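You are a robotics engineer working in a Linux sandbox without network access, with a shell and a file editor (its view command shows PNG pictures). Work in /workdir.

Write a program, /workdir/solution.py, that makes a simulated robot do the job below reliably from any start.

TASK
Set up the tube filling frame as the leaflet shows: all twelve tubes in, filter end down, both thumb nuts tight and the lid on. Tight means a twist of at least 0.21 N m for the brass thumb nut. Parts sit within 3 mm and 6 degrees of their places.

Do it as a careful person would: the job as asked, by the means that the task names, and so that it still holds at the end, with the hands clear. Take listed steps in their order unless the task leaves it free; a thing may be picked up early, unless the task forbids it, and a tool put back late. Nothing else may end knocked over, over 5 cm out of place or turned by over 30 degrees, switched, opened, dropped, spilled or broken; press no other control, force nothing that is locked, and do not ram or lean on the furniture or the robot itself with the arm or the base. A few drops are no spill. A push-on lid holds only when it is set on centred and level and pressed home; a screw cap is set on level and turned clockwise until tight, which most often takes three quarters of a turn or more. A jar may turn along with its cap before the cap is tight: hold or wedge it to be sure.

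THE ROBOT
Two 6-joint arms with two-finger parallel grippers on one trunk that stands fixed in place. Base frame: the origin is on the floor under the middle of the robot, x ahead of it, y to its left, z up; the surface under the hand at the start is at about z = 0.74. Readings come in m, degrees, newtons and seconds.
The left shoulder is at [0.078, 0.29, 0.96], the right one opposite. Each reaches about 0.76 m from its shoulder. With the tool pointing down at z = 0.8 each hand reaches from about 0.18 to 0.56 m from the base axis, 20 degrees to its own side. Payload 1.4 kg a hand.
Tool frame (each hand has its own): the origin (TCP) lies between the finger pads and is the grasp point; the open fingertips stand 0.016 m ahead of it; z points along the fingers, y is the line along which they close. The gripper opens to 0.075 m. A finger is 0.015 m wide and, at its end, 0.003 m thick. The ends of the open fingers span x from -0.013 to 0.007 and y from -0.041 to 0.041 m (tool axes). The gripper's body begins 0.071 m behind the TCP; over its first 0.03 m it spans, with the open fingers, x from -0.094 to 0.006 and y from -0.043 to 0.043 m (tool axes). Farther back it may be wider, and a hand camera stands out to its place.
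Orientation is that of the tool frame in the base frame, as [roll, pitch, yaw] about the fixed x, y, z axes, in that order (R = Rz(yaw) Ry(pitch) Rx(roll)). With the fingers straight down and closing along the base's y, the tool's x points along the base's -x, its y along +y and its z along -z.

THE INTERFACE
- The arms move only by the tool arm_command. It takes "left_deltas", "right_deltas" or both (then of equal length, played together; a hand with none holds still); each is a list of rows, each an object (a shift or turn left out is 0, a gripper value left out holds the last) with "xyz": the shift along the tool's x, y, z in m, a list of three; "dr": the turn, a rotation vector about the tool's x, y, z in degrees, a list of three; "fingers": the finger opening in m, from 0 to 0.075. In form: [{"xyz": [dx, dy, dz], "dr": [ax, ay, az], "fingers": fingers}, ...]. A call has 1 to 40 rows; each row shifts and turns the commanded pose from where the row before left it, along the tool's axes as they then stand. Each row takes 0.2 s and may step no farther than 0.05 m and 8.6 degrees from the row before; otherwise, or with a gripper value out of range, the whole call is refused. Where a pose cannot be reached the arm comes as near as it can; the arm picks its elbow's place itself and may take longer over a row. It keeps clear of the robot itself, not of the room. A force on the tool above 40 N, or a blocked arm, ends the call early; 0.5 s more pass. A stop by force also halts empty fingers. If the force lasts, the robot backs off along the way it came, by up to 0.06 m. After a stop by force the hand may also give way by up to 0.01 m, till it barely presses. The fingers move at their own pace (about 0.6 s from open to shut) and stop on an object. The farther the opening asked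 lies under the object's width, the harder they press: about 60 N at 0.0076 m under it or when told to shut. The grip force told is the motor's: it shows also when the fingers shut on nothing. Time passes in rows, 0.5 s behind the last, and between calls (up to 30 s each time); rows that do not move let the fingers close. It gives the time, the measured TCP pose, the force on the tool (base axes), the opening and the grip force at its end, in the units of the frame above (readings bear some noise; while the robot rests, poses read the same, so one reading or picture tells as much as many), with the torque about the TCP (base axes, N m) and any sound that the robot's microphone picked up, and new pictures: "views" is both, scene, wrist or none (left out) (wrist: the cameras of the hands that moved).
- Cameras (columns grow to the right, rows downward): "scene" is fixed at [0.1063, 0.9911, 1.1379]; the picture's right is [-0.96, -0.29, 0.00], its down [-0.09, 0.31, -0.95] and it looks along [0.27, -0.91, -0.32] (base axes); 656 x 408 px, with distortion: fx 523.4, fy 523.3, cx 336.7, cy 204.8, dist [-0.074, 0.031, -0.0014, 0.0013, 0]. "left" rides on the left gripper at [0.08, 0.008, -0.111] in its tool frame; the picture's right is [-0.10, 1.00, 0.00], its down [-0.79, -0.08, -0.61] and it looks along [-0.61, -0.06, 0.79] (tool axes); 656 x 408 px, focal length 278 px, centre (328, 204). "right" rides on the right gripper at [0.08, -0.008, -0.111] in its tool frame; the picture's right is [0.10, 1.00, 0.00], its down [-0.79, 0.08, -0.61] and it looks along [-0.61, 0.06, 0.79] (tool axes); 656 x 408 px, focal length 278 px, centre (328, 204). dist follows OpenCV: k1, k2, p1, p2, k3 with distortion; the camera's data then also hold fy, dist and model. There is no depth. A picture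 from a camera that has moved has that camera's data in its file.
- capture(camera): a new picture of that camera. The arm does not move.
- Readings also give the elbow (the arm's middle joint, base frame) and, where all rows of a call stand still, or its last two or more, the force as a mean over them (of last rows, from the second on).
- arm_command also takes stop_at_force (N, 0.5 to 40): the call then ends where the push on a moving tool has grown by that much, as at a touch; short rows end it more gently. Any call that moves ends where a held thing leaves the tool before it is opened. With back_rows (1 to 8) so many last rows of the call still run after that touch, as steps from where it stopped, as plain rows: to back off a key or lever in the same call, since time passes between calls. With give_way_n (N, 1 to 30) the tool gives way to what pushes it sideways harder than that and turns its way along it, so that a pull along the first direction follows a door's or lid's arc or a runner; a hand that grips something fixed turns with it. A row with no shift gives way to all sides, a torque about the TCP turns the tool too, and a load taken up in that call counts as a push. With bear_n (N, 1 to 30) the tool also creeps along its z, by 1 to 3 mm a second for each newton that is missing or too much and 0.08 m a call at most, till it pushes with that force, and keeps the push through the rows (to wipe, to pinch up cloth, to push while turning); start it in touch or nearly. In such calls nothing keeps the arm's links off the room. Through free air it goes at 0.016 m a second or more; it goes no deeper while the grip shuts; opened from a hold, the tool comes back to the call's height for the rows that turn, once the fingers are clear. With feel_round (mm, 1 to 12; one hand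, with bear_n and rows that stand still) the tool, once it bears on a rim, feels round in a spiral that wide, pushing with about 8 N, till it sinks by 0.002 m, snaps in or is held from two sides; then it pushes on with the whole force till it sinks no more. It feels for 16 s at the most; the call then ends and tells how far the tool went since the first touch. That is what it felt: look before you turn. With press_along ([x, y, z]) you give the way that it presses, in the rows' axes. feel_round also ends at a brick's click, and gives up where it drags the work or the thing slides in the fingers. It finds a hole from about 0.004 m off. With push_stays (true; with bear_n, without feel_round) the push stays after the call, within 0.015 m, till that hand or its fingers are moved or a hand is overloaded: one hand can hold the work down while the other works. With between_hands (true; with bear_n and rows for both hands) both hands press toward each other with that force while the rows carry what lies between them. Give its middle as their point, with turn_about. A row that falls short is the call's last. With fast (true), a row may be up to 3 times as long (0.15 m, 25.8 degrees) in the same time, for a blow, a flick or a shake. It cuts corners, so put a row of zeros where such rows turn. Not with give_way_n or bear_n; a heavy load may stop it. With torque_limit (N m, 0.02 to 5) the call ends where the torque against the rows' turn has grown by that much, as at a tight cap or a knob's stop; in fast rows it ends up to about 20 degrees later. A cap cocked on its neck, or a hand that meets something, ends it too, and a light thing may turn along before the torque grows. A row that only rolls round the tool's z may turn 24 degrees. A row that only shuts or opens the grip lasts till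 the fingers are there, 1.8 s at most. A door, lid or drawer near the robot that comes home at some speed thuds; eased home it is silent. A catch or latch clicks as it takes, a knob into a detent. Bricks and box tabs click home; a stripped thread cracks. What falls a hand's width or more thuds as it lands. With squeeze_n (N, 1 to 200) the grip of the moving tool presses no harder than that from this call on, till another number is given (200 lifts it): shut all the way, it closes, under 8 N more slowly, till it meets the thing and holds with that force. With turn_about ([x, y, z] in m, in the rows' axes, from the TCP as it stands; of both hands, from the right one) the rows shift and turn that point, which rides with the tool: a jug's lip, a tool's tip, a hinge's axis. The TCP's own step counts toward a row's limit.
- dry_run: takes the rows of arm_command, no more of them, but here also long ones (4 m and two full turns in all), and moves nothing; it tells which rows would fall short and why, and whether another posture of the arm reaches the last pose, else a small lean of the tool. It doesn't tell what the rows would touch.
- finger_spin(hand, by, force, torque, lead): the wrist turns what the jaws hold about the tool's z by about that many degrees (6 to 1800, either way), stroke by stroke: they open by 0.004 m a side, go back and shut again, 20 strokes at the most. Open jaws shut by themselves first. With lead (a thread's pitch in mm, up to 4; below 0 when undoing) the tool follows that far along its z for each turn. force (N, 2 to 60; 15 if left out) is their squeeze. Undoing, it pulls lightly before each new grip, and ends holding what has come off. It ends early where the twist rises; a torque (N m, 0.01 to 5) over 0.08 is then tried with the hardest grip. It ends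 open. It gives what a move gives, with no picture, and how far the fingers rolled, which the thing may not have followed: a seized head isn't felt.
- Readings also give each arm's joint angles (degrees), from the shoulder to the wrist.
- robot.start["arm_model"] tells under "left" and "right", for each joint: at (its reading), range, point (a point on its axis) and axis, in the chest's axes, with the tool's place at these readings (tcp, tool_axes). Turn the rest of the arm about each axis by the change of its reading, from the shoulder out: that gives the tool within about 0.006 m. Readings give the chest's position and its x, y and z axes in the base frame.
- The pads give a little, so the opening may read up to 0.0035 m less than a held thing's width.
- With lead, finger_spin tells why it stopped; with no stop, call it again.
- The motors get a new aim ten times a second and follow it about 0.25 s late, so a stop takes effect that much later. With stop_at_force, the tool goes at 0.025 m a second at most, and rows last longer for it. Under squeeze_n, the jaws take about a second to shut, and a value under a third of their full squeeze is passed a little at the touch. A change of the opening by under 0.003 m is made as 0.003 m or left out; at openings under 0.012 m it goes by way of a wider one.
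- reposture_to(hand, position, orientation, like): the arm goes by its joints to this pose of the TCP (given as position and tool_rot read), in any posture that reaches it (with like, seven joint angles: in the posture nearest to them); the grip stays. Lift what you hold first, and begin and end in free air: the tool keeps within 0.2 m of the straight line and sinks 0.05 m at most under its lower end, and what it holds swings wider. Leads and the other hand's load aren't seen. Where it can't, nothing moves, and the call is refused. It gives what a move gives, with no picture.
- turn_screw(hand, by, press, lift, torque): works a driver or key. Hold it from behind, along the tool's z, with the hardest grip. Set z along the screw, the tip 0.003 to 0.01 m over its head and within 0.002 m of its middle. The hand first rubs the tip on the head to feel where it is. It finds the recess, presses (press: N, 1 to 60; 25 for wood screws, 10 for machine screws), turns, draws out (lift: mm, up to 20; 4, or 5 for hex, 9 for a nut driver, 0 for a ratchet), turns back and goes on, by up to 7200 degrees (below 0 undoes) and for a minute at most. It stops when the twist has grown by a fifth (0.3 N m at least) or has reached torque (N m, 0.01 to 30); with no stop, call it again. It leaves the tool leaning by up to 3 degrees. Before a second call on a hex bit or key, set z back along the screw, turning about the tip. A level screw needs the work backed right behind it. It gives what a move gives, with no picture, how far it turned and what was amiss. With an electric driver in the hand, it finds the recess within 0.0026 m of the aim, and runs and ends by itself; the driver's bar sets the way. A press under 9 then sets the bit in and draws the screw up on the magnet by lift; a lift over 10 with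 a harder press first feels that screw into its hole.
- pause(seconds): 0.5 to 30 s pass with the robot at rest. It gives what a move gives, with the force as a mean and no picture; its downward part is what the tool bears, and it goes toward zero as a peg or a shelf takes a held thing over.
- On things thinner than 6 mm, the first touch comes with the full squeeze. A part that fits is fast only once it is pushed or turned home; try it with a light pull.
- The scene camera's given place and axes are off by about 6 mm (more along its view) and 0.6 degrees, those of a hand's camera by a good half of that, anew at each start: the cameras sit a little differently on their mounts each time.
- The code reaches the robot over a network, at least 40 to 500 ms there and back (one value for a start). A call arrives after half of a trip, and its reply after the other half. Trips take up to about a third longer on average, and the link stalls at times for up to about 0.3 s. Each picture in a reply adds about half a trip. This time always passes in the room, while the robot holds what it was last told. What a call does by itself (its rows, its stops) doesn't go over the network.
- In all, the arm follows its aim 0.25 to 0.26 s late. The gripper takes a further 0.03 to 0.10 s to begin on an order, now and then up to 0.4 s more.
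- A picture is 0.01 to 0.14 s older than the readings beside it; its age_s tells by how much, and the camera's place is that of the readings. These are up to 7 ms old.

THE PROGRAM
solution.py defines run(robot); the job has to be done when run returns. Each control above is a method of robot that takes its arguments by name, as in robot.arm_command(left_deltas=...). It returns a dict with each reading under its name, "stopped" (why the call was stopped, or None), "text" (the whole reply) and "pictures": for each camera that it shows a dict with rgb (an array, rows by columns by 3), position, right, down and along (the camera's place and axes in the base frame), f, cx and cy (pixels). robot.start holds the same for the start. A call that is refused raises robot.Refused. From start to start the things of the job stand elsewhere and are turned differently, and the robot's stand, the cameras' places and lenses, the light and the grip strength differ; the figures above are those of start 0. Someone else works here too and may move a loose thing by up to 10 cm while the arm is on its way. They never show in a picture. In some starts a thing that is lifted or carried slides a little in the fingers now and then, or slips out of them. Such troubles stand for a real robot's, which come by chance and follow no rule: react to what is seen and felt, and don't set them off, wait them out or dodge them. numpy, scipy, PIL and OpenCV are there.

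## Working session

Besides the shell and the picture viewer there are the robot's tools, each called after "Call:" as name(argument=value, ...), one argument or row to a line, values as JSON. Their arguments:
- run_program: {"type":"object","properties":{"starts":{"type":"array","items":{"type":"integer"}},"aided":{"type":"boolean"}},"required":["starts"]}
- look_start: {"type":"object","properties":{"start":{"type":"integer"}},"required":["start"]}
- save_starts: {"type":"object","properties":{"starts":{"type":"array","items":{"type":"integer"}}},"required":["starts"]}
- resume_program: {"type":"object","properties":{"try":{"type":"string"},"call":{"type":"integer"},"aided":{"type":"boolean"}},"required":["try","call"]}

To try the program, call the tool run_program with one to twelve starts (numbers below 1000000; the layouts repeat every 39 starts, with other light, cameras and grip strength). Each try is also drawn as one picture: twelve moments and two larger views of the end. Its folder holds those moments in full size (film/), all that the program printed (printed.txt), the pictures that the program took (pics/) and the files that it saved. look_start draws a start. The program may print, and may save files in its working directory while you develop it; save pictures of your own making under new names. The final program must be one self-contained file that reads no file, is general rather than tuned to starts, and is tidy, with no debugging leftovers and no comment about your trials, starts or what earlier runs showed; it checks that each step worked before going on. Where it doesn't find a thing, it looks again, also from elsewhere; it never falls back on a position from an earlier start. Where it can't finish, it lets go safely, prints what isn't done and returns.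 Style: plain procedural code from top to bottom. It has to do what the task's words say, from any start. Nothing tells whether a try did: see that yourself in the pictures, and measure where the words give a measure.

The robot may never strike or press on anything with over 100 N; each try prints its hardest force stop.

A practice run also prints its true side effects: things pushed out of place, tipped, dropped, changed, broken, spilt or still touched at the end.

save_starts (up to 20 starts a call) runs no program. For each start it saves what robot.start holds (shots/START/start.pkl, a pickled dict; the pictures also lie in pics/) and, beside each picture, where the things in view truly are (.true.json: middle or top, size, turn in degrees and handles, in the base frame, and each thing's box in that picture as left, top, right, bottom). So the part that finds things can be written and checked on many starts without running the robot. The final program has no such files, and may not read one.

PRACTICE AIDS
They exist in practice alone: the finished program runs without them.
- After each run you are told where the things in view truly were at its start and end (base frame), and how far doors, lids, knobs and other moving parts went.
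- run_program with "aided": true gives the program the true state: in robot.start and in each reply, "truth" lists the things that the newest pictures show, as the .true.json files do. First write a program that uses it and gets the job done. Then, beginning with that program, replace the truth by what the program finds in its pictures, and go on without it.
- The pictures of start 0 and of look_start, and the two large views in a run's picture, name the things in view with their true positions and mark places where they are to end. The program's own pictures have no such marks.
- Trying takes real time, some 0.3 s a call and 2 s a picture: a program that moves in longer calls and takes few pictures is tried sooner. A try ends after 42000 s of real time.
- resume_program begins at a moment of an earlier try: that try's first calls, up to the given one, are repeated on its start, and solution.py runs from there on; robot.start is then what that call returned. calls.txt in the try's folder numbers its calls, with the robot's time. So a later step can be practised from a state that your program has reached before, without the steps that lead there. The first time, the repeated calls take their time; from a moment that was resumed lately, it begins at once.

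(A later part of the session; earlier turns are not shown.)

```bash
cd /workdir; ls; wc -l src/*.py; cat solution.py | head -30
```

```text
chk.py
dev
pics
runs
shots
solution.py
src
start0
tab.py
truth.py
v
   345 src/a_core.py
   535 src/b_see.py
   253 src/c_space.py
   235 src/d_move.py
   453 src/e_plan.py
   208 src/f_watch.py
   394 src/g_job.py
   138 src/h_end.py
  2561 total
import sys;sys.path.insert(0,'/workdir/dev')
import harness,x_drop
def run(robot): harness.job(robot,before=x_drop.inject,tubes=3,tight=False)
```

```bash
cd /workdir; cat src/f_watch.py
```

```text
# ---------------------------------------------------------------- keeping track of the parts

SURE = 0.6
TABLE_MIDDLE = shift(480, 50)


def bulk(view, name):
    """Of a part and the long parts on it, those that a picture should show, the plainest first.

    The rack is faint against the table, so its tubes stand for it.
    """
    members = children(name) if name == "rack" else [name] + [child for child in children(name) if child in LONG_PARTS]
    return sorted((member for member in members if view["shares"][member] is not None),
                  key=view["weights"].get, reverse=True)


def agreement(view, name):
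    """The share of their edges that fit."""
    weights = np.array([view["weights"][member] for member in bulk(view, name)])
    return weights @ [view["shares"][member] for member in bulk(view, name)] / max(weights.sum(), 1)


def off_centre(view, name):
    """Whether a part in the hand that took this picture is placed beside the fingers' middle, where it can't be."""
    return S["parent"][name] == view["hand"] and abs((S["pose"][name] @ S["hold"][name])[1, 3]) > 2.5


def refit(view, name, deviations, frame=None, slid=0, witnesses=()):
    """Fit a part that may have shifted a little, after it has slid this far along its length.

    Witnesses are other pictures with their shares so far; these may not fall by much.
    """
    before, shares, needed = remember(), dict(view["shares"]), max(0.66, agreement(view, name) + 0.1)
    S["pose"][name] = S["pose"][name] @ shift(slid)
    loosen(name, deviations, frame)
    plainest = bulk(view, name)[0]
    share = fit(view, plainest, search=True)
    if (share or 0) >= SURE:
        fit_all(view, [member for member in family(name) if member != plainest])
        view["shares"][plainest] = share
        if (agreement(view, name) >= needed and not off_centre(view, name)
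                and all((fit(other, name) or 0) > earlier - 0.1 for other, earlier in witnesses)):
            return True
    S.update(before)
    view["shares"] = shares
    return False


def refit_held(view, name):
    """Fit a part that has shifted or swung in the fingers. How far a long one has slid shows only to the other hand."""
    hand, witnesses = S["parent"][name], []
    changes = [(spread(4, 4),), (spread((2, 14, 2), (6, 1, 6)), tool(hand) @ shift(0, 0, 6))]
    if hand != view["hand"]:
        own = picture(hand)
        witnesses.append((own, fit(own, name) or 0))
        if name in LONG_PARTS:
            changes += [(spread((1, 3, 1), (8, 1, 3)), None, slid) for slid in (28, -28, 56, -56, 84, -84)]
    for change in changes:
        if refit(view, name, *change, witnesses=witnesses):
            return


def observe(view):
    """Correct the filter by a picture. Notes which parts it shows in their places, and which it should have shown."""
    held = children("left") + children("right")
    for name in held:
        loosen(name, spread(0.25, 0.25))
    fit_all(view, S["pose"])
    if max((share for share in view["shares"].values() if share is not None), default=1) < SURE:
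        view.update(picture(view["hand"]))
        fit_all(view, S["pose"])
    note_camera(view)
    for name in children(None) + held:
        pose, share = where(name), agreement(view, name)
        if share >= SURE or not bulk(view, name):
            continue
        if name in held:
            refit_held(view, name)
        elif length(pose[:3, 3] - view["camera"][:3, 3]) < 520 and not refit(view, name, on_table(3, 4)):
            if share < 0.4 and name != "rack" and detect([view], name, pose[:2, 3], 130, fallen=True):
                fit_all(view, family(name))
            elif share < 0.35:
                S["doubted"].add(name)
    view["hidden"] = {name for name, share in view["shares"].items() if share is None}
    view["shown"] = {name for name, share in view["shares"].items() if max(share or 0, agreement(view, name)) >= SURE}
    S["doubted"] -= view["shown"]
    return view


def viewpoint(hand, points, owners, across):
    """A free pose from which this hand's camera has these points near and in plain sight, and its cost.

    It looks across a given direction if it can, and stays where it is unless another place is clearly better.
    """
    random, maps, count = S["random"], obstacles(), 2200
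    centre = points.mean(0)
    yaws = azimuth(hand, shift(*centre)) / DEG + random.uniform(-85, 85, count)
    poses = pointing(0, 0, 0, yaws, random.uniform(-25, 50, count))
    rays = unit(np.c_[random.uniform((-0.8, -0.55), (0.8, -0.12), (count, 2)), np.ones(count)])
    rays *= random.uniform(200, 620, (count, 1))
    poses[:, :3, 3] = centre - apply(poses @ S["mount"][hand], rays[:, None])[:, 0]
    poses[0] = tool(hand)
    cameras, angles = poses @ S["mount"][hand], true_joints(hand, poses)
    local, sights = apply(inverse(cameras), points), centre - cameras[:, :3, 3]
    right, down = (local[..., :2] / np.maximum(local[..., 2:], 1)).transpose(2, 0, 1)
    framed = (abs(right) < 1.1) & (down > -0.68) & (down < np.minimum(0.7 * abs(right) - 0.1, 0.4))
    costs = length(sights) / 100 + 8 * (1 - framed.mean(1)) + pose_costs(hand, poses) + 0.3 * length(angles - angles[0])
    if across is None:
        costs += random.uniform(0, 0.7, count) + 3 * (length(poses[:, :3, 3] - poses[0, :3, 3]) < 30)
    else:
        costs += 5 * (unit(sights) @ unit(across)) ** 2 + (1 if S["failures"] else -0.7) * (np.arange(count) == 0)
    chosen = np.argsort(costs)[:400]
    chosen = chosen[(costs[chosen] < IMPOSSIBLE) & (arm_gap(hand, angles[chosen]) > 75 - 12 * (chosen == 0))]
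    chosen = chosen[(crowding(hand, angles[chosen], hand_points(hand, 0), maps, 2) == 0) | (chosen == 0)][:40]
    centres, found = balls(OTHER[hand], angles_now(OTHER[hand])), [(np.inf, None)]
    for i in chosen:
        sight = np.linspace(cameras[i, :3, 3], points, 15)[:-2]
        covered = (length(sight[:, :, None] - centres) < 0.8 * BALL_RADII).any((0, 2))
        faces = occluders(cameras[i])
        faces = [each[~np.isin(faces[2] // 10, [PARTS.index(name) for name in owners])] for each in faces]
        covered |= hidden(faces, local[i], np.full(len(points), -1))
        found.append((costs[i] + 8 * covered.mean(), poses[i]))
    return min(found, key=lambda each: each[0])


def look_at(points, owners=(), hands=SIDE, across=None):
    """Take a picture of some points with the free hand that sees them better."""
    options = [(*viewpoint(hand, points, owners, across), hand) for hand in hands if not children(hand)]
    _, pose, hand = min(options, key=lambda option: option[0])
    if pose is None:
        raise RuntimeError("no place to look from")
    return observe(picture(hand) if np.allclose(pose, tool(hand)) else travel(hand, pose, 0, look=True))


def look_at_part(name):
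    return look_at(apply(where(name), part_points(name)[::11]), family(name))


def forget(name):
    for member in family(name)[::-1]:
        S["last"][member] = where(member)
        del S["pose"][member], S["parent"][member]
        S["doubted"].discard(member)


def confirm(name):
    """Look at a part, twice if need be. One that doesn't show is given up, unless it carries others."""
    if any(name in look_at_part(name)["shown"] for _ in range(2)):
        return True
    if not children(name):
        forget(name)
    return False


def landing(name, pose):
    """How a part comes to lie that falls level from a pose: with its middle as low as the things below let it."""
    tilts = np.arange(-30, 31, 2) * DEG
    poses = flat(*pose[:2, 3], heading(pose)) @ turn(0, tilts)[:, None] @ turn(1, tilts)
    points = apply(poses, outline_points(name, 6))
    lifts = (obstacles([name])[0][cells(points)] - points[..., 2]).max(-1)
    lowest = best(lifts - 10 * poses[..., 2, 2])
    return shift(0, 0, lifts[lowest]) @ poses[lowest]


def guesses(name, last):
    """Where a part may be other than on the table: on a seat near its last place, or on the parts below that."""
    support = SEATS[kind(name)][0]
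    for seat in seat_poses(name) if support == "base" or seated(support) else ():
        if length((seat - last)[:2, 3]) < 20:
            yield support, seat, spread(0.5, (0.5, 0.5, 2))
    pose = landing(name, shift(*S["random"].normal(0, 6 * max(len(S["failures"]) - 1, 0), 2)) @ last)
    if 4 < pose[2, 3] < last[2, 3] + 10 and not toppled(pose) and name not in TUBES + SLEEVES:
        yield None, pose, spread((4, 4, 10), (15, 15, 3))


def search(name):
    """Find a part that isn't where it was thought to be: near its last place first, then all over the table."""
    last, views = where(name) if name in S["pose"] else S["last"].get(name, TABLE_MIDDLE), []
    for guess in guesses(name, last) if kind(name) in SEATS else ():
        set_pose(name, *guess)
        if confirm(name):
            return
    for radius in (60, 110, 110, 160, 220, 300, 700, 700, 700, 700, 700, 700):
        spots = GRID[::10, ::10][(S["inland"][::10, ::10] > 0)]
        distances = length(spots[:, :2] - last[:2, 3])
        spots = spots[distances < max(radius, distances.min() + 60)]
        middle = spots[S["random"].integers(len(spots))] if radius > 150 else spots.mean(0)
        views = views[-5:] + [look_at(spots[length(spots - middle) < 120])]
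        if len(views) > 1 and detect(views, name, last[:2, 3], radius + 60, fallen=True) and confirm(name):
            return
    raise RuntimeError(f"the {kind(name)} is nowhere to be seen")


def locate(name):
    """Make sure of where a part is."""
    if not confirm(name):
        search(name)


def clear_doubts():
    for name in PARTS:
        if name not in S["pose"]:
            search(name)
    for name in standing():
        if name in S["doubted"] and (name != "rack" or children(name)):
            locate(name)
```

```bash
cd /workdir; cat src/g_job.py
```

```text
# ---------------------------------------------------------------- handling

MISHAPS = (RuntimeError, LookupError, ValueError)
SQUEEZE = {"base": 200, "pad": 200, "block": 200, "tray": 200, "tube": 22, "sleeve": 20, "nut": 20, "lid": 20}


def make_room(hand, poses):
    """Note where a hand is going to work, and park the other one if it is near."""
    angles = true_joints(hand, np.vstack([shift(0, 0, 60) @ np.array(poses), poses]))
    S["posture"] = hand, angles[len(poses)]
    if arm_gap(hand, np.vstack([line(angles_now(hand), angles[0]), angles])).min() < 50:
        park(OTHER[hand])


def approach(hand, name, offset, opening):
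    """Go over a pose given on a part, and look. Gives whether the part is still as it was thought to be."""
    expected, root = where(name), S["parent"][name] or name
    make_room(hand, [expected @ offset])
    view = observe(travel(hand, above(hand, expected @ offset, opening), opening, look=True))
    if not view["shown"] & {name, root}:
        locate(root)
        make_room(hand, [expected @ offset])
        travel(hand, above(hand, expected @ offset, opening), opening)
    points = part_points(name)
    return length(apply(where(name), points) - apply(expected, points)).max() < 8


def come_down(hand, goal, within=1.2, heights=(12,)):
    """Go down to a pose by stages. A touch within the last few mm counts as being there."""
    travel(hand, shift(0, 0, heights[0]) @ goal)
    for height, lower in zip(heights, heights[1:] + (0,)):
        settle(hand, shift(0, 0, height) @ goal, within=within)
        slide(hand, shift(0, 0, lower) @ goal, 6, rest=2)
    for _ in range(2):
        miss = (goal - tool(hand))[:3, 3]
        if (miss[2] < -1.2 or length(miss[:2]) > 2 * within) and not (touches(hand) and length(miss) < 4.5):
            creep(hand, (0, 0, 0), miss * (0.6, 0.6, 1 if miss[2] < 0 else 0.5))


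def grip(hand, name, firmly=False):
    """Shut the fingers, and check by their opening that the part is between them."""
    set_fingers(hand, 0, 6, squeeze_n=200 if firmly else SQUEEZE[kind(name)])
    if not -4.5 < S["opening"][hand] - WIDTH[kind(name)] < 3 + 12 * abs(tool(hand)[2, 1]):
        gap = S["opening"][hand]
        S["doubted"].add(name)
        set_fingers(hand, OPENING[kind(name)], 4)
        raise RuntimeError(f"the fingers met {gap:.0f} mm instead of the {kind(name)}")


def pick(hand, name, grasp):
    """Take a part and lift it clear. Gives whether it was still there to be taken.

    For one that lies on its side, the fingertips go right down to the table.
    """
    taking, holding = grasp
    if not approach(hand, name, taking, OPENING[kind(name)]):
        return False
    goal = shift(0, 0, -4 * toppled(where(name))) @ where(name) @ taking
    come_down(hand, goal, heights=(30, 8) if kind(name) in ("tube", "sleeve") else (14,))
    grip(hand, name)
    held = inverse(holding) @ taking @ inverse(tool(hand)) @ where(name)
    held[1, 3] -= (held @ holding)[1, 3]
    lean = abs(np.arcsin(taking[2, 1])) / DEG
    set_pose(name, hand, tool(hand) @ held, spread((1 + lean / 4, 1, 1 + lean / 4), (1, 0.7, 1 + lean / 4)), tool(hand))
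    S["hold"][name] = holding
    slide(hand, shift(0, 0, 30 if kind(name) == "tube" else 15) @ tool(hand), 8, afresh=MASS[kind(name)] > 0.1)
    check_hold(hand, name, rise(hand, look=True))
    return True


def slipped(hand, name):
    return S["opening"][hand] < WIDTH[kind(name)] - 5 or "left the tool" in (S["reply"]["stopped"] or "")


def check_hold(hand, name, view):
    """Check by the opening and by a picture that a part is in the hand; in doubt, the other hand has a look."""
    if slipped(hand, name):
        raise RuntimeError(f"the {kind(name)} has slipped out")
    if name not in observe(view)["shown"] | view["hidden"] and name not in look_at_part(name)["shown"]:
        S["doubted"].add(name)
        raise RuntimeError(f"the {kind(name)} doesn't sit in the hand as it should")
    return view


def let_go(hand, name, parent, pose, deviations):
    """Open the fingers, draw back and look. Till the part shows at this pose, it is in doubt."""
    set_pose(name, parent, pose, deviations)
    S["doubted"].add(name)
    set_fingers(hand, OPENING[kind(name)] - 3 * (name in TUBES), 4)
    observe(rise(hand, look=True))


def put_on_table(hand, name, onward, keep_clear=None):
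    """Set a held part down. One that hangs askew is set down as it was taken, which brings it level."""
    holds, as_meant = holds_on(name)
    costs = np.array([IMPOSSIBLE * (name in S["doubted"]), 1 if as_meant else 6])
    _, _, hold, spot = stage_plan(name, {hand: (holds, costs)}, onward, keep_clear)
    if spot is None:
        raise RuntimeError(f"no room to set the {kind(name)} down")
    make_room(hand, [spot @ holds[hold]])
    view = travel(hand, above(hand, spot @ holds[hold], S["opening"][hand]), look=True)
    if hold and not as_meant:
        set_pose(name, hand, tool(hand) @ inverse(holds[hold]), spread(3, 3))
    else:
        observe(view)
    come_down(hand, shift(0, 0, -1) @ spot @ inverse(S["pose"][name]), 1.5)
    reached = flat(*where(name)[:2, 3], heading(where(name) @ inverse(spot))) @ shift(*-spot[:2, 3]) @ spot
    let_go(hand, name, None, reached, on_table(2, 2))


def hole_points(name):
    """The points of a part that have to meet a post or a hole."""
    return np.array([(x, 0.0, 0.0) for x in (POSTS if name in LONG_PARTS + ("lid",) else (0,))])


def seat_errors(name, seat):
    """How far a held part's hole points are from its seat: sideways and upward."""
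    misses = apply(where(name), hole_points(name)) - apply(where(SEATS[kind(name)][0]) @ seat, hole_points(name))
    return length(misses[:, :2]).max(), misses[:, 2].max()


def line_up(hand, name, seat, height, nudge):
    """Bring a held part over its seat, by pictures of both hands."""
    for attempt in range(5):
        goal = shift(*nudge, height) @ where(SEATS[kind(name)][0]) @ seat @ inverse(S["pose"][name])
        if settle(hand, goal, S["pose"][name][:3, 3], 0.7, 0.5 if len(hole_points(name)) > 1 else 1.2) and attempt > 0:
            return
        if attempt < 4:
            check_hold(hand, name, picture(hand))
        if attempt == 0:
            watch_over(hand, name, seat)


def watch_over(hand, name, seat):
    """Look at a held part and its seat with the other hand, across the line of sight of the hand that holds it."""
    support, _, _, depth = SEATS[kind(name)]
    heights = (-75, -35, 0, 20) if name in LONG_PARTS else (-5, 5, 15, 25, 35)
    round_about = [(x, y, depth + z) for z in heights for x, y in ((-7, 0), (7, 0), (0, -7), (0, 7))]
    points = apply(where(support) @ seat, (hole_points(name)[:, None] + round_about).reshape(-1, 3))
    across = points.mean(0) - (tool(hand) @ S["mount"][hand])[:3, 3]
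    view = look_at(points, ("base", support, name), [OTHER[hand]], across)
    if not view["shown"] & {"base", support}:
        locate("base")
    return view


def thread(hand, name, seat):
    """Start a held part onto its posts or into its hole; where it stands on the edge, lift it and try beside."""
    depth = SEATS[kind(name)][3]
    push = min(depth + 1, 12 if name in LONG_PARTS else 9)
    lead = S["lead"].setdefault((hand, kind(name)), 0.4 * unit((where(name) - SHOULDER[hand])[:2, 3]))
    for attempt in range(12):
        nudge = 0.4 * np.sqrt(max(attempt - 2, 0)) * np.array([np.cos(2.4 * attempt), np.sin(2.4 * attempt)])
        line_up(hand, name, seat, depth + 3.5, nudge + lead)
        sink = seat_errors(name, seat)[1] - depth + push
        view = slide(hand, shift(0, 0, -sink) @ tool(hand), 2.5, rest=2, look=True)
        loosen(name, spread((1, 1.5, 1), (1.5, 0.4, 1.5)), tool(hand))
        check_hold(hand, name, view)
        watch_over(hand, name, seat)
        sideways, height = seat_errors(name, seat)
        if sideways < 3.5 and height < depth - 0.55 * push:
            lead *= 0.9
            return
        lead[:] = np.clip(lead - 0.3 * (where(name) - where(SEATS[kind(name)][0]) @ seat)[:2, 3].clip(-2, 2), -1.5, 1.5)
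        slide(hand, shift(0, 0, depth + 6 - height) @ tool(hand), 4, afresh=True)
        loosen(name, spread(1, (1, 0.4, 1)), tool(hand))
    S["doubted"].add(name)
    raise RuntimeError(f"the {kind(name)} doesn't go onto its place")


def put_in_frame(hand, name):
    """Seat a held part. Gives False if this hold doesn't allow it, though a tube from the rack is always tried.

    A part that binds on the way down is drawn straight off again.
    """
    support, _, _, depth = SEATS[kind(name)]
    holds, as_meant = holds_on(name)
    costs, drops = seat_costs(hand, name, seat_poses(name), holds[:1 + as_meant], obstacles())
    costs[:, 1:] += 1
    if (costs.min() >= IMPOSSIBLE or name in S["doubted"]) and (name not in TUBES or name in S["last"]):
        return False
    place, _, spin = best(costs)
    seat, drop = free_seats(name)[place] @ symmetries(name)[spin], drops[best(costs)]

    def goal(height):
        return shift(0, 0, height) @ where(support) @ seat @ inverse(S["pose"][name])

    make_room(hand, [goal(0), goal(depth)])
    view = check_hold(hand, name, travel(hand, above(hand, goal(depth + 8), S["opening"][hand]), look=True))
    if S["failures"]:
        look_at_part(name)
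    if not view["shown"] & {"base", support}:
        watch_over(hand, name, seat)
    travel(hand, goal(depth + 8))
    entry, press = tool(hand), 6 if name == "lid" else 1
    try:
        thread(hand, name, seat)
        slide(hand, shift(0, 0, drop - press - seat_errors(name, seat)[1]) @ tool(hand), 5, stop_at_force=28)
    except MISHAPS:
        if not slipped(hand, name):
            slide(hand, shift(0, 0, (entry - tool(hand))[2, 3]) @ tool(hand), 4, afresh=True)
        raise
    let_go(hand, name, support, where(support) @ seat, spread(0.8 if kind(name) == "tube" else 0.3, (0.4, 0.4, 1.5)))
    return True


def tow(name, post, way, path):
    """Tow a flat part by a fingertip in its post hole, or the base by its post."""
    maps = obstacles(family(name))
    path = tow_cost(name, post, path, maps)[1]
    start, end = tow_ends(post, path)
    _, hand, hold = tow_hold(name, start, end, maps)
    if hand is None:
        raise RuntimeError(f"no hand can tow the {kind(name)}")
    hold = inverse(where(name)) @ hold
    make_room(hand, [shift(*(end - start)) @ where(name) @ hold])
    if not approach(hand, name, shift(0, 0, 6) @ hold, OPENING["base"] * (name == "base")):
        return
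    begin_at = where(name) @ hold
    if name == "base":
        come_down(hand, begin_at)
        grip(hand, name)
    else:
        come_down(hand, shift(*-way, 2) @ begin_at, 0.8, (5,))
        slide(hand, shift(*begin_at[:2, 3] - way - tool(hand)[:2, 3], -9) @ tool(hand), 3)
    try:
        haul(hand, end - start + 3 * way * (name != "base"), name == "base")
    finally:
        gone = (tool(hand) - begin_at)[:2, 3]
        pose = flat(*path[int(np.clip(gone @ way / TOW_STEP + 0.5, 0, len(path) - 1))])
        set_pose(name, None, shift(*start + gone - apply(pose, (post, 0, 0))[:2]) @ pose, on_table(8, 14))
        if name == "base":
            set_fingers(hand, OPENING["base"], 4)
    if name != "base":
        slide(hand, shift(0, 0, 22) @ tool(hand), 6, afresh=True)
    if name not in observe(rise(hand, look=True))["shown"]:
        locate(name)


def haul(hand, stretch, lifting):
    """Walk the hand over a level stretch, lifting the end of what it grips or else pressing its fingertip in."""
    start, distance, way = tool(hand), length(stretch), unit(stretch)
    bear(hand, np.array((0, 0, 6) if lifting else (*3 * way, -3)))
    if lifting and (tool(hand) - start)[2, 3] < 7:
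        bear(hand, np.array((0, 0, 8.5)))
    marks = [-np.inf] * 3 + [0]
    while marks[-1] < distance - 5 and marks[-1] > marks[-4] + 8:
        goal = shift(*min(distance, marks[-1] + 25) * way, 3 if lifting else (tool(hand) - start)[2, 3]) @ start
        slide(hand, goal, 8, rest=0)
        marks.append((tool(hand) - start)[:2, 3] @ way)
    if lifting:
        slide(hand, shift(0, 0, (start - tool(hand))[2, 3]) @ tool(hand), 8, rest=0)
    bear(hand, np.zeros(3))


def draw_in(name):
    """Bring a nut in from beyond the usual grasps. The hand lies on its side and pinches the rim of the head.

    The nut hangs askew in this pinch, so the fingers open by stages. They leave it with the head midway between them.
    """
    _, hand, hold, stretch = pinch_plan(name)
    if hand is None:
        raise RuntimeError("the nut is out of reach")
    back = shift(*25 * unit(stretch))
    if not approach(hand, name, inverse(where(name)) @ back @ upright(name) @ hold, PINCH_OPENING):
        return
    come_down(hand, back @ upright(name) @ hold)
    observe(picture(hand))
    start = upright(name) @ hold
    slide(hand, start, 3, rest=2)
    settle(hand, start, (1, 0, 16), 1.2)
    try:
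        set_fingers(hand, 0, 6, squeeze_n=SQUEEZE["nut"])
        if not 9 < S["opening"][hand] < 16:
            raise RuntimeError("the fingers have missed the nut's rim")
        for step in ((0, 0, 5), (*stretch, 5), (*stretch, 1)):
            slide(hand, shift(*step) @ start, 4, rest=2)
    finally:
        for opening in (16, PINCH_OPENING):
            set_fingers(hand, opening, 4)
        gone = (tool(hand) - start)[:2, 3]
        set_pose(name, None, shift(*gone) @ where(name), on_table(2, 6))
        settle(hand, shift(*gone + 3 * unit(stretch), 1) @ start, (1, 0, 16), 1.2)
        slide(hand, back @ shift(*gone, 2) @ start, 5)
    if name not in observe(rise(hand, look=True))["shown"]:
        locate(name)


def set_aside(name, onward, keep_clear):
    """Move a part out of an area. Gives whether a hand can do that."""
    _, hand, grasp = relay_plan(name, onward, keep_clear)
    if hand and pick(hand, name, grasp):
        put_on_table(hand, name, onward, keep_clear)
    return hand is not None


def tow_or_clear(name, moves, blockers):
    """Take the first step of a plan of tows: set aside what is in its way, else tow."""
    onward, margin = (grasp_costs, 60) if name == "base" else (onward_costs, 25)
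    if not blockers:
        tow(name, *moves[0])
    elif not any(set_aside(other, onward(other), swept(name, moves, margin)) for other in blockers):
        raise RuntimeError(f"the way of the {name} can't be cleared")


def bring_in(name):
    """One step toward having a part in reach that no hand can take where it is."""
    moves, blockers = fetch_plan(name) if name in LONG_PARTS else ([], [])
    if moves:
        return tow_or_clear(name, moves, blockers)
    lane, neighbours = lane_to(name)
    if any(set_aside(other, onward_costs(other), lane) for other in neighbours):
        return
    if neighbours and reach_to(neighbours[0]) < reach_to(name) - 30:
        bring_in(neighbours[0])
    elif name in NUTS and not toppled(where(name)):
        draw_in(name)
    else:
        raise RuntimeError(f"the {kind(name)} is out of reach")


def station_base():
    """One step toward having the base where the hands can work on it. Gives whether it is there."""
    moves, blockers = tow_plan("base", station_costs, lambda pose, maps: 0)
    if moves:
        tow_or_clear("base", moves, blockers)
    return not moves


def advance(name):
    """One step toward having a part in the frame. Gives whether it is there."""
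    if seated(name):
        return True
    hand = carrier(name)
    if hand:
        if not put_in_frame(hand, name):
            put_on_table(hand, name, onward_costs(name))
        return False
    cost, hand, grasp = direct_plan(name)
    if cost >= IMPOSSIBLE:
        _, hand, grasp = relay_plan(name, onward_costs(name))
    if hand:
        pick(hand, name, grasp)
    else:
        bring_in(name)
    return False


def free_hand(hand):
    """After a mishap: give up what has left the fingers, and bring the hand into free air."""
    for name in children(hand):
        if slipped(hand, name):
            forget(name)
    if not children(hand) and 3 < S["opening"][hand] < 60 and S["reply"][hand + "_finger_force"] > 3:
        set_fingers(hand, S["opening"][hand] + 12, 4)
    rise(hand)


def recover():
    for hand in sorted(SIDE, key=children, reverse=True):
        free_hand(hand)


def set_down_strays(wanted=()):
    """Set down what the hands hold, other than these parts. Gives whether there was anything."""
    strays = [name for hand in SIDE for name in children(hand) if name not in wanted]
    for name in strays:
        put_on_table(carrier(name), name, grasp_costs(name))
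    return bool(strays)


def persist(step, *arguments):
    """Repeat a step till it tells that it is done, recovering from mishaps and making sure of parts in doubt."""
    S["failures"], shaken = [], False
    for _ in range(40):
        try:
            if shaken:
                recover()
            shaken = False
            clear_doubts()
            if not set_down_strays(arguments) and step(*arguments):
                return
        except MISHAPS as mishap:
            print("Trying again:", mishap)
            shaken = True
            S["failures"].append(S["posture"])
            if len(S["failures"]) > 7:
                raise
    raise RuntimeError("the work doesn't come to an end")


def next_tube():
    shoulder = SHOULDER[nearer_hand("rack")][:3, 3]
    return min((name for name in TUBES if not seated(name)), key=lambda name: length(where(name)[:3, 3] - shoulder))
```

```bash
cd /workdir; cat src/h_end.py; cat dev/x_drop.py; cat dev/dbg.py; cat dev/t19.py
```

```text
# ---------------------------------------------------------------- nuts, lid and the whole job

TRAY_PLATE, PITCH, STROKE_OPENING = 9, 1.25, 39
# torques in N m, as read: of a nut that is down, and the most that the wrist's friction takes
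DOWN_TWIST, MOST_FRICTION = 0.15, 0.13
# torques beyond that friction: the aim, what will do where the grip slips, and the limit
TWIST, LEAST_TWIST, TWIST_LIMIT = 0.32, 0.25, 0.55


def stroke_plan(name):
    """The longest clockwise turn that a hand can give a nut: its cost, the hand, and the tool's poses about the nut.

    A nearly straight arm holds its height badly, so it is only used where nothing else will do.
    """
    maps, centre, plans = obstacles([name]), upright(name), [(np.inf, None, None)]
    for hand, tilt, (least_bend, toll) in itertools.product(SIDE, (0, 8, 16, 25, 35, 45), ((47, 0), (41, 1), (0, 3))):
        tools = turn(2, azimuth(hand, centre) + np.arange(100, -101, -5) * DEG) @ gripping(-2, 16.5, 0, tilt)
        angles = true_joints(hand, centre @ tools)
        good = ((pose_costs(hand, centre @ tools, STROKE_OPENING, maps) < IMPOSSIBLE)
                & (joint_room(hand, angles) > 3 * DEG) & (angles[:, 2] > least_bend * DEG))
        tools = tools[max(np.split(np.arange(len(good)), np.flatnonzero(~good)), key=len)[1:]]
        if len(tools) > 6 and pose_costs(hand, shift(0, 0, 40) @ centre @ tools[len(tools) // 2]) < IMPOSSIBLE:
            plans.append((30 / len(tools) + tilt / 40 + toll, hand, tools))
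    return min(plans, key=lambda plan: plan[0])


def nut_gap(name):
    return (where(name) - where("tray"))[2, 3] - TRAY_PLATE


def swing(hand, name, tools, end, speed=40, **options):
    """Turn the hand about a nut, from the nearest of these poses to the one with this number."""
    start = (tools[:, :3, :3] * tool(hand)[:3, :3]).sum((1, 2)).argmax()
    numbers = np.r_[np.arange(start, end, 1 if end > start else -1)[1:], end]
    angles = true_joints(hand, upright(name) @ tools[numbers])
    return follow(hand, [np.vstack([angles_now(hand), angles])], speed, **options)


def stroke(hand, name, tools, enough=None):
    """Grip a nut and turn it. Gives how far the hand turned, and the torques that it felt.

    A light grip turns it in one go, and slips once it is down. Where a torque is asked for, a firm grip turns it
    step by step, till that has been felt twice.
    """
    observe(swing(hand, name, tools, 0, look=True, rest=2))
    for _ in range(3):
        settle(hand, upright(name) @ tools[0], within=1.2)
        if abs(upright(name) @ tools[0] - tool(hand))[2, 3] < 3:
            break
    grip(hand, name, bool(enough))
    start, twists = tool(hand), [0]
    try:
        for end in range(1, len(tools)) if enough else [len(tools) - 1]:
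            swing(hand, name, tools, end, 5 if enough else 40, torque_limit=TWIST_LIMIT)
            twists.append(S["reply"][hand + "_torque"][2])
            if enough and sorted(twists)[-2] > enough:
                break
    except RuntimeError:
        twists.append(TWIST_LIMIT * ("torque" in (S["reply"]["stopped"] or "")))
    set_fingers(hand, STROKE_OPENING, 3)
    turned = (heading(start) - heading(tool(hand)) + 0.5) % (2 * np.pi) - 0.5
    S["pose"][name][2, 3] -= np.clip(nut_gap(name), 0, PITCH * max(turned, 0) / (2 * np.pi))
    loosen(name, spread(0, (0, 0, 0.5)))
    return turned, twists[1:]


def run_down(hand, name, tools):
    """Turn a nut till it is felt or seen to be down. Gives the torque that the wrist's friction took."""
    left, twists = np.inf, []
    while left > 0 and not (twists and twists[-1] > DOWN_TWIST and nut_gap(name) < 1):
        turned, felt = stroke(hand, name, tools)
        left, twists = min(left - max(turned, 0.5), 2 * np.pi * (nut_gap(name) / PITCH + 1.5)), twists + felt
    return min(np.median(twists), MOST_FRICTION)


def tighten(name):
    """Screw a nut down, first putting it back if it has come off. Gives whether it is tight on the tray."""
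    if not advance(name):
        return False
    _, hand, tools = stroke_plan(name)
    if hand is None:
        raise RuntimeError("no hand can turn the nut")
    middle = len(tools) // 2
    make_room(hand, upright(name) @ tools)
    if not approach(hand, name, inverse(where(name)) @ upright(name) @ tools[middle], STROKE_OPENING):
        return False
    come_down(hand, upright(name) @ tools[middle])
    friction, twists = run_down(hand, name, tools), [0]
    for _ in range(2 + 80 // len(tools)):
        twists = sorted(twists + stroke(hand, name, tools, friction + TWIST)[1])
        if twists[-2] > friction + TWIST:
            break
    observe(swing(hand, name, tools, middle, look=True, rest=2))
    rise(hand)
    if twists[-2] < friction + LEAST_TWIST or nut_gap(name) > 2:
        raise RuntimeError("the nut doesn't come tight")
    return True


def assemble(done):
    """Do the leaflet's steps, and note each one that is done."""
    if "survey" not in done:
        survey()
        done.append("survey")
    for step in STEPS[len(done):]:
        if step == "base":
            persist(station_base)
        elif step.startswith("tight"):
            persist(tighten, step[6:])
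        else:
            persist(advance, next_tube() if kind(step) == "tube" else step)
        done.append(step)


def withdraw(hand):
    """Set down what a hand still holds, and take it away from the work."""
    free_hand(hand)
    set_down_strays(children(OTHER[hand]))
    park(hand)


STEPS = ["survey", "base", "pad", "block"] + TUBES + SLEEVES + ["tray"] + NUTS + ["tight " + n for n in NUTS] + ["lid"]


def run(robot):
    begin(robot)
    done = []
    try:
        assemble(done)
    except MISHAPS as mishap:
        print("Giving up:", mishap, "- not done:", ", ".join(STEPS[len(done):]))
    for hand in sorted(SIDE, key=children, reverse=True):
        try:
            withdraw(hand)
        except MISHAPS as mishap:
            print(f"The {hand} hand isn't clear:", mishap)
import numpy as np,collections
def inject(m,P):
    put=m.put_in_frame;count=collections.Counter();g=np.random.default_rng(int(abs(P.start['left_position'][0])*1e4));DEG=m.DEG
    def drop(hand,name,pose):
        goal=pose@m.inverse(m.S['pose'][name]);m.make_room(hand,[goal]);m.travel(hand,goal)
        m.trace('DROP',name,pose[:3,3].round());m.set_fingers(hand,m.OPENING[m.kind(name)],3);m.slide(hand,m.shift(0,0,35)@m.tool(hand));m.set_fingers(hand,0,4);raise RuntimeError('injected slip')
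    def put_in_frame(hand,name):
        k=m.kind(name);Q=m.inverse(m.S['pose'][name]);maps=m.obstacles()
        if k=='tube' and not count[name]:
            count[name]+=1;room=m.distance_from((m.part_heights(m.standing())>0)|(m.S['ground']>0))
            for _ in range(3000):
                p=m.where(name)[:2,3]+g.normal(0,150,2);ix=m.cells(p[None])
                if room[ix][0]<95 or m.S['inland'][ix][0]<110 or m.length(p-m.SHOULDER[hand][:2,3])>500: continue
                pose=m.shift(*p,25)@m.turn(2,g.uniform(-3.2,3.2))@m.turn(0,12*DEG)@m.symmetries(name);c=m.pose_costs(hand,pose@Q,22,maps)
                if c.min()<2: drop(hand,name,pose[c.argmin()])
        if k=='lid' and count[k]<3:
            off=[m.flat(0,g.choice([-1,1])*g.uniform(10,20),g.normal(0,4)*DEG),m.flat(g.choice([-1,1])*g.uniform(25,50),g.normal(0,4),g.normal(0,5)*DEG),m.flat(g.normal(0,10),g.normal(0,6),g.choice([-1,1])*g.uniform(15,35)*DEG)][count[k]]
            pose=m.where('tray')@m.shift(0,0,65)@off@m.symmetries(name);c=m.pose_costs(hand,pose@Q,40,maps);count[k]+=1
            if c.min()<20: drop(hand,name,pose[c.argmin()])
        return put(hand,name)
    m.put_in_frame=put_in_frame
    per=m.persist
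    def persist(step,*a):
        try: return per(step,*a)
        except RuntimeError as e:
            if not(a and m.kind(a[0])=='tube'): raise
            m.trace('SKIPTUBE',e);m.recover();m.set_pose(a[0],'block',m.where('block')@m.shift(0,-300,-900),m.spread(.1,.1));m.S['doubted'].discard(a[0])
    m.persist=persist
import cv2,numpy as np,pickle,time
import main as m
from mont import mont
np.set_printoptions(precision=2,suppress=True,linewidth=170)
def overlay(view,sc=1,names=None,label=''):
    im=view['rgb'].astype(np.uint8)[...,::-1].copy()
    e=cv2.Canny(view['mask'].astype(np.uint8)*255,1,2)>0;im[e]=(255,255,0)
    if sc!=1: im=cv2.resize(im,None,fx=sc,fy=sc,interpolation=cv2.INTER_CUBIC)
    C=m.true_camera(view)[0];B=m.occluders(C)
    for n in names or m.S['pose']:
        L=m.outline(view,n,m.inverse(C)@m.where(n),B)
        if not len(L['pixels']): continue
        o,f=m.find_edges(view,L,2)
        for u,g in zip(L['pixels'],f&(abs(o)<1)): cv2.circle(im,tuple(np.int32(((u+.5)*sc-.5)*8)),6,(0,255,0) if g else (255,0,255),-1,cv2.LINE_AA,3)
    if label: cv2.putText(im,label,(4,im.shape[0]-8),0,.5,(0,255,255),1)
    return im
def planar(n):
    M=m.where(n);return np.r_[M[:3,3],np.degrees(m.heading(M))]
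def loadstate(run,name='end.pkl'):
    d=pickle.load(open(f'/workdir/runs/{run}/{name}','rb'));st=d.get('S',d)
    m.S.clear();m.S.update(st);m.S['cov']=m.S['cov'].astype(float);m.S['fits']={};m.S['inland']=None;m.S.setdefault('failures',[])
    try: m.S.update({k:v.astype(np.float32) for k,v in np.load(f'/workdir/runs/{run}/table.npz').items()})
    except Exception: pass
    return d
def snap(run,n):
    d=loadstate(run,f'snap/{n:03d}.pkl');return m.make_view(d['hand'],dict(d['pic'],rgb=cv2.imread(f'/workdir/runs/{run}/snap/{n:03d}.png')[...,::-1]))
COL=dict(base=(200,90,40),pad=(40,40,220),block=(255,255,255),rack=(90,160,210),tube=(0,0,0),sleeve=(20,20,20),tray=(170,170,170),nut=(0,150,200),lid=(0,230,255))
def topview(label='',marks=()):
    g=m.S['ground'];im=np.dstack([np.clip(150-g*.4,0,255)]*3).astype(np.uint8);im[m.S['inland']>0]=(120,170,140)
    P=lambda p:((np.array(p)[...,:2]-m.GRID_CORNER)[...,::-1]/m.CELL).round().astype(np.int32)
    for n in sorted(m.S['pose'],key=lambda n:m.where(n)[2,3]):
        for pts in m.PART_POINTS[m.kind(n)]:
            h=cv2.convexHull(P(m.apply(m.where(n),pts)));cv2.fillConvexPoly(im,h,COL[m.kind(n)]);cv2.polylines(im,[h],True,(60,60,60),1)
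    for h in m.SIDE:
        for r in (490,534,690): cv2.circle(im,P(m.SHOULDER[h][:3,3]),int(r/2),(255,255,0) if r<600 else (255,0,255),1)
    for n,pose,c in marks:
        cv2.polylines(im,[cv2.convexHull(P(m.apply(pose,m.PART_POINTS[m.kind(n)][0])))],True,c,1)
    im=np.ascontiguousarray(im[::-1,::-1][20:420,50:750]);cv2.putText(im,str(label),(4,16),0,.55,(0,255,255),1);return im
import sys
from dbg import *
run=sys.argv[1];ims=[];sc=float(sys.argv[2])
for a in sys.argv[3:]:
    n,*box=map(int,a.split(','));v=snap(run,n);m.picture=lambda h:{};m.observe(v);im=overlay(v,sc,label=str(n))
    if box: im=im[int(box[1]*sc):int(box[3]*sc),int(box[0]*sc):int(box[2]*sc)]
    ims.append(im)
mont(ims,2 if len(ims)>1 else 1,'/workdir/v/m.png')
```

```bash
cd /workdir/runs; ls -d 066*; grep -n "" 066_start1287/trace.txt | tail -50 | cut -c1-220; ls 066_start1287/snap | tail -5
```

```text
066_start1287
066_start1290
066_start1293
666:c535 p265 t1454     see r 0 bad:  
667:c535 p265 t1454    detect (,,,) lid [378.6  46.2] 760
668:c535 p265 t1454     = 0
669:c536 p266 t1457     see r 0 bad:  
670:c536 p266 t1457    detect (,,,) lid [378.6  46.2] 760
671:c536 p266 t1457     = 0
672:c536 p266 t1457    RAISE the lid is nowhere to be seen
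673:c536 p266 t1457   PRINT Trying again: the lid is nowhere to be seen
674:c536 p266 t1457   recover
675:c538 p266 t1460   search lid
676:c538 p266 t1460    confirm lid
677:c539 p267 t1464      see l 9 bad: lid nut2 
678:c540 p268 t1467      see l 10 bad: lid t8 
679:c540 p268 t1467     forget lid
680:c541 p269 t1471     see l 18 bad: tray 
681:c542 p270 t1475     see r 13 bad: nut1 
682:c542 p270 t1475    detect (,) lid [378.5  46.2] 170
683:c542 p270 t1475     = 0
684:c543 p271 t1479     see r 6 bad: nut1 nut2 
685:c543 p271 t1479    detect (,,) lid [378.5  46.2] 170
686:c543 p271 t1479     = 0
687:c544 p272 t1482     see r 7 bad: nut2 t8 
688:c544 p272 t1482    detect (,,,) lid [378.5  46.2] 220
689:c544 p272 t1482     = 0
690:c545 p273 t1488     see l 13 bad:  
691:c545 p273 t1488    detect (,,,) lid [378.5  46.2] 280
692:c545 p273 t1488     = 0
693:c546 p274 t1492     see r 6 bad:  
694:c546 p274 t1492    detect (,,,) lid [378.5  46.2] 360
695:c546 p274 t1492     = 0
696:c547 p275 t1496     see r 0 bad:  
697:c547 p275 t1496    detect (,,,) lid [378.5  46.2] 760
698:c547 p275 t1496     = 0
699:c548 p276 t1500     see r 0 bad:  
700:c548 p276 t1500    detect (,,,) lid [378.5  46.2] 760
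701:c548 p276 t1500     = 0
702:c549 p277 t1504     see l 1 bad:  
703:c549 p277 t1504    detect (,,,) lid [378.5  46.2] 760
704:c549 p277 t1504     = 0
705:c550 p278 t1508     see r 4 bad:  
706:c550 p278 t1508    detect (,,,) lid [378.5  46.2] 760
707:c550 p278 t1508     = 0
708:c551 p279 t1512     see r 3 bad: pad 
709:c551 p279 t1512    detect (,,,) lid [378.5  46.2] 760
710:c551 p279 t1512     = 0
711:c552 p280 t1515     see r 3 bad:  
712:c552 p280 t1515    detect (,,,) lid [378.5  46.2] 760
713:c552 p280 t1515     = 0
714:c552 p280 t1515    RAISE the lid is nowhere to be seen
715:c552 p280 t1515   PRINT Trying again: the lid is nowhere to be seen
278.png
279.pkl
279.png
280.pkl
280.png
```

```bash
cd /workdir/runs; grep -n "" 066_start1290/trace.txt | tail -50 | cut -c1-220; ls 066_start1290/snap | tail -5
```

```text
387:c486 p178 t1144      see r 9 bad:   held nut 2 ok [485.5 143.9 155. ]
388:c486 p178 t1144      err nut [ 0.8 -0.1  3. ] side 0.8 top 3.0 F [ 2.9 -1.5 -0.5]
389:c487 p179 t1147      see r 7 bad:   held nut 2 ok [485.  143.7 145.9]
390:c487 p179 t1147     watch_over right nut 2 <-112,0,141>
391:c488 p180 t1147       see l 11 bad: nut1  held nut 2 ok [484.7 143.2 145.7]
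392:c488 p180 t1147      err nut [-0.3 -0.  -6.3] side 0.3 top -6.3 F [-5.8  0.7 -0.4]
393:c488 p180 t1147     err nut [-0.3 -0.  -6.3] side 0.3 top -6.3 F [-5.8  0.7 -0.4]
394:c489 p180 t1150    let_go right nut 2 base <485,143,142> #6
395:c491 p181 t1153      see r 11 bad:  
396:c491 p181 t1153  persist advance lid
397:c491 p181 t1153   pick right lid (<-5,0,30>,<-5,0,30>)
398:c493 p182 t1160     see r 1 bad:  
399:c496 p182 t1166    grip right lid
400:c497 p182 t1169     = None open 18.9 grip 16.0 F [0.3, 0.5, 0.3] T [0.06, -0.03, -0.01]
401:c499 p183 t1174     see r 1 bad:   held lid ok [ 505.  -387.8   89.4]
402:c500 p183 t1181   DROP lid [401.  69. 191.]
403:c503 p183 t1188   PRINT Trying again: injected slip
404:c503 p183 t1188   recover
405:c503 p183 t1188    forget lid
406:c505 p183 t1190   search lid
407:c505 p183 t1190    confirm lid
408:c506 p184 t1192      see r 10 bad: lid nut2 rack t10 t12 
409:c507 p185 t1195      see r 11 bad: lid nut1 nut2 pad t12 
410:c507 p185 t1195     forget lid
411:c507 p185 t1195    confirm lid
412:c508 p186 t1198      see l 7 bad:  
413:c508 p186 t1198   pick left lid (<0,4,37>,<0,4,37>)
414:c510 p187 t1208     see l 8 bad:  
415:c513 p187 t1213    grip left lid
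416:c514 p187 t1217     = None open 18.7 grip 16.1 F [-1.1, 0.6, -0.1] T [-0.02, 0.1, -0.05]
417:c516 p188 t1220     see l 7 bad:   held lid ok [403.   68.2 204.1]
418:c517 p188 t1223   DROP lid [437.  95. 191.]
419:c520 p188 t1230   PRINT Trying again: injected slip
420:c520 p188 t1230   recover
421:c520 p188 t1230    forget lid
422:c522 p188 t1232   search lid
423:c522 p188 t1232    confirm lid
424:c523 p189 t1234      see l 7 bad:  
425:c523 p189 t1234   PRINT Trying again: the lid is out of reach
426:c523 p189 t1234   recover
427:c525 p189 t1238   PRINT Trying again: the lid is out of reach
428:c525 p189 t1238   recover
429:c527 p189 t1240   PRINT Trying again: the lid is out of reach
430:c527 p189 t1240   recover
431:c529 p189 t1243   PRINT Trying again: the lid is out of reach
432:c529 p189 t1243   recover
433:c531 p189 t1245   PRINT Trying again: the lid is out of reach
434:c531 p189 t1245   recover
435:c533 p189 t1248   PRINT Trying again: the lid is out of reach
436:c533 p189 t1248   RAISE the lid is out of reach
187.png
188.pkl
188.png
189.pkl
189.png
```

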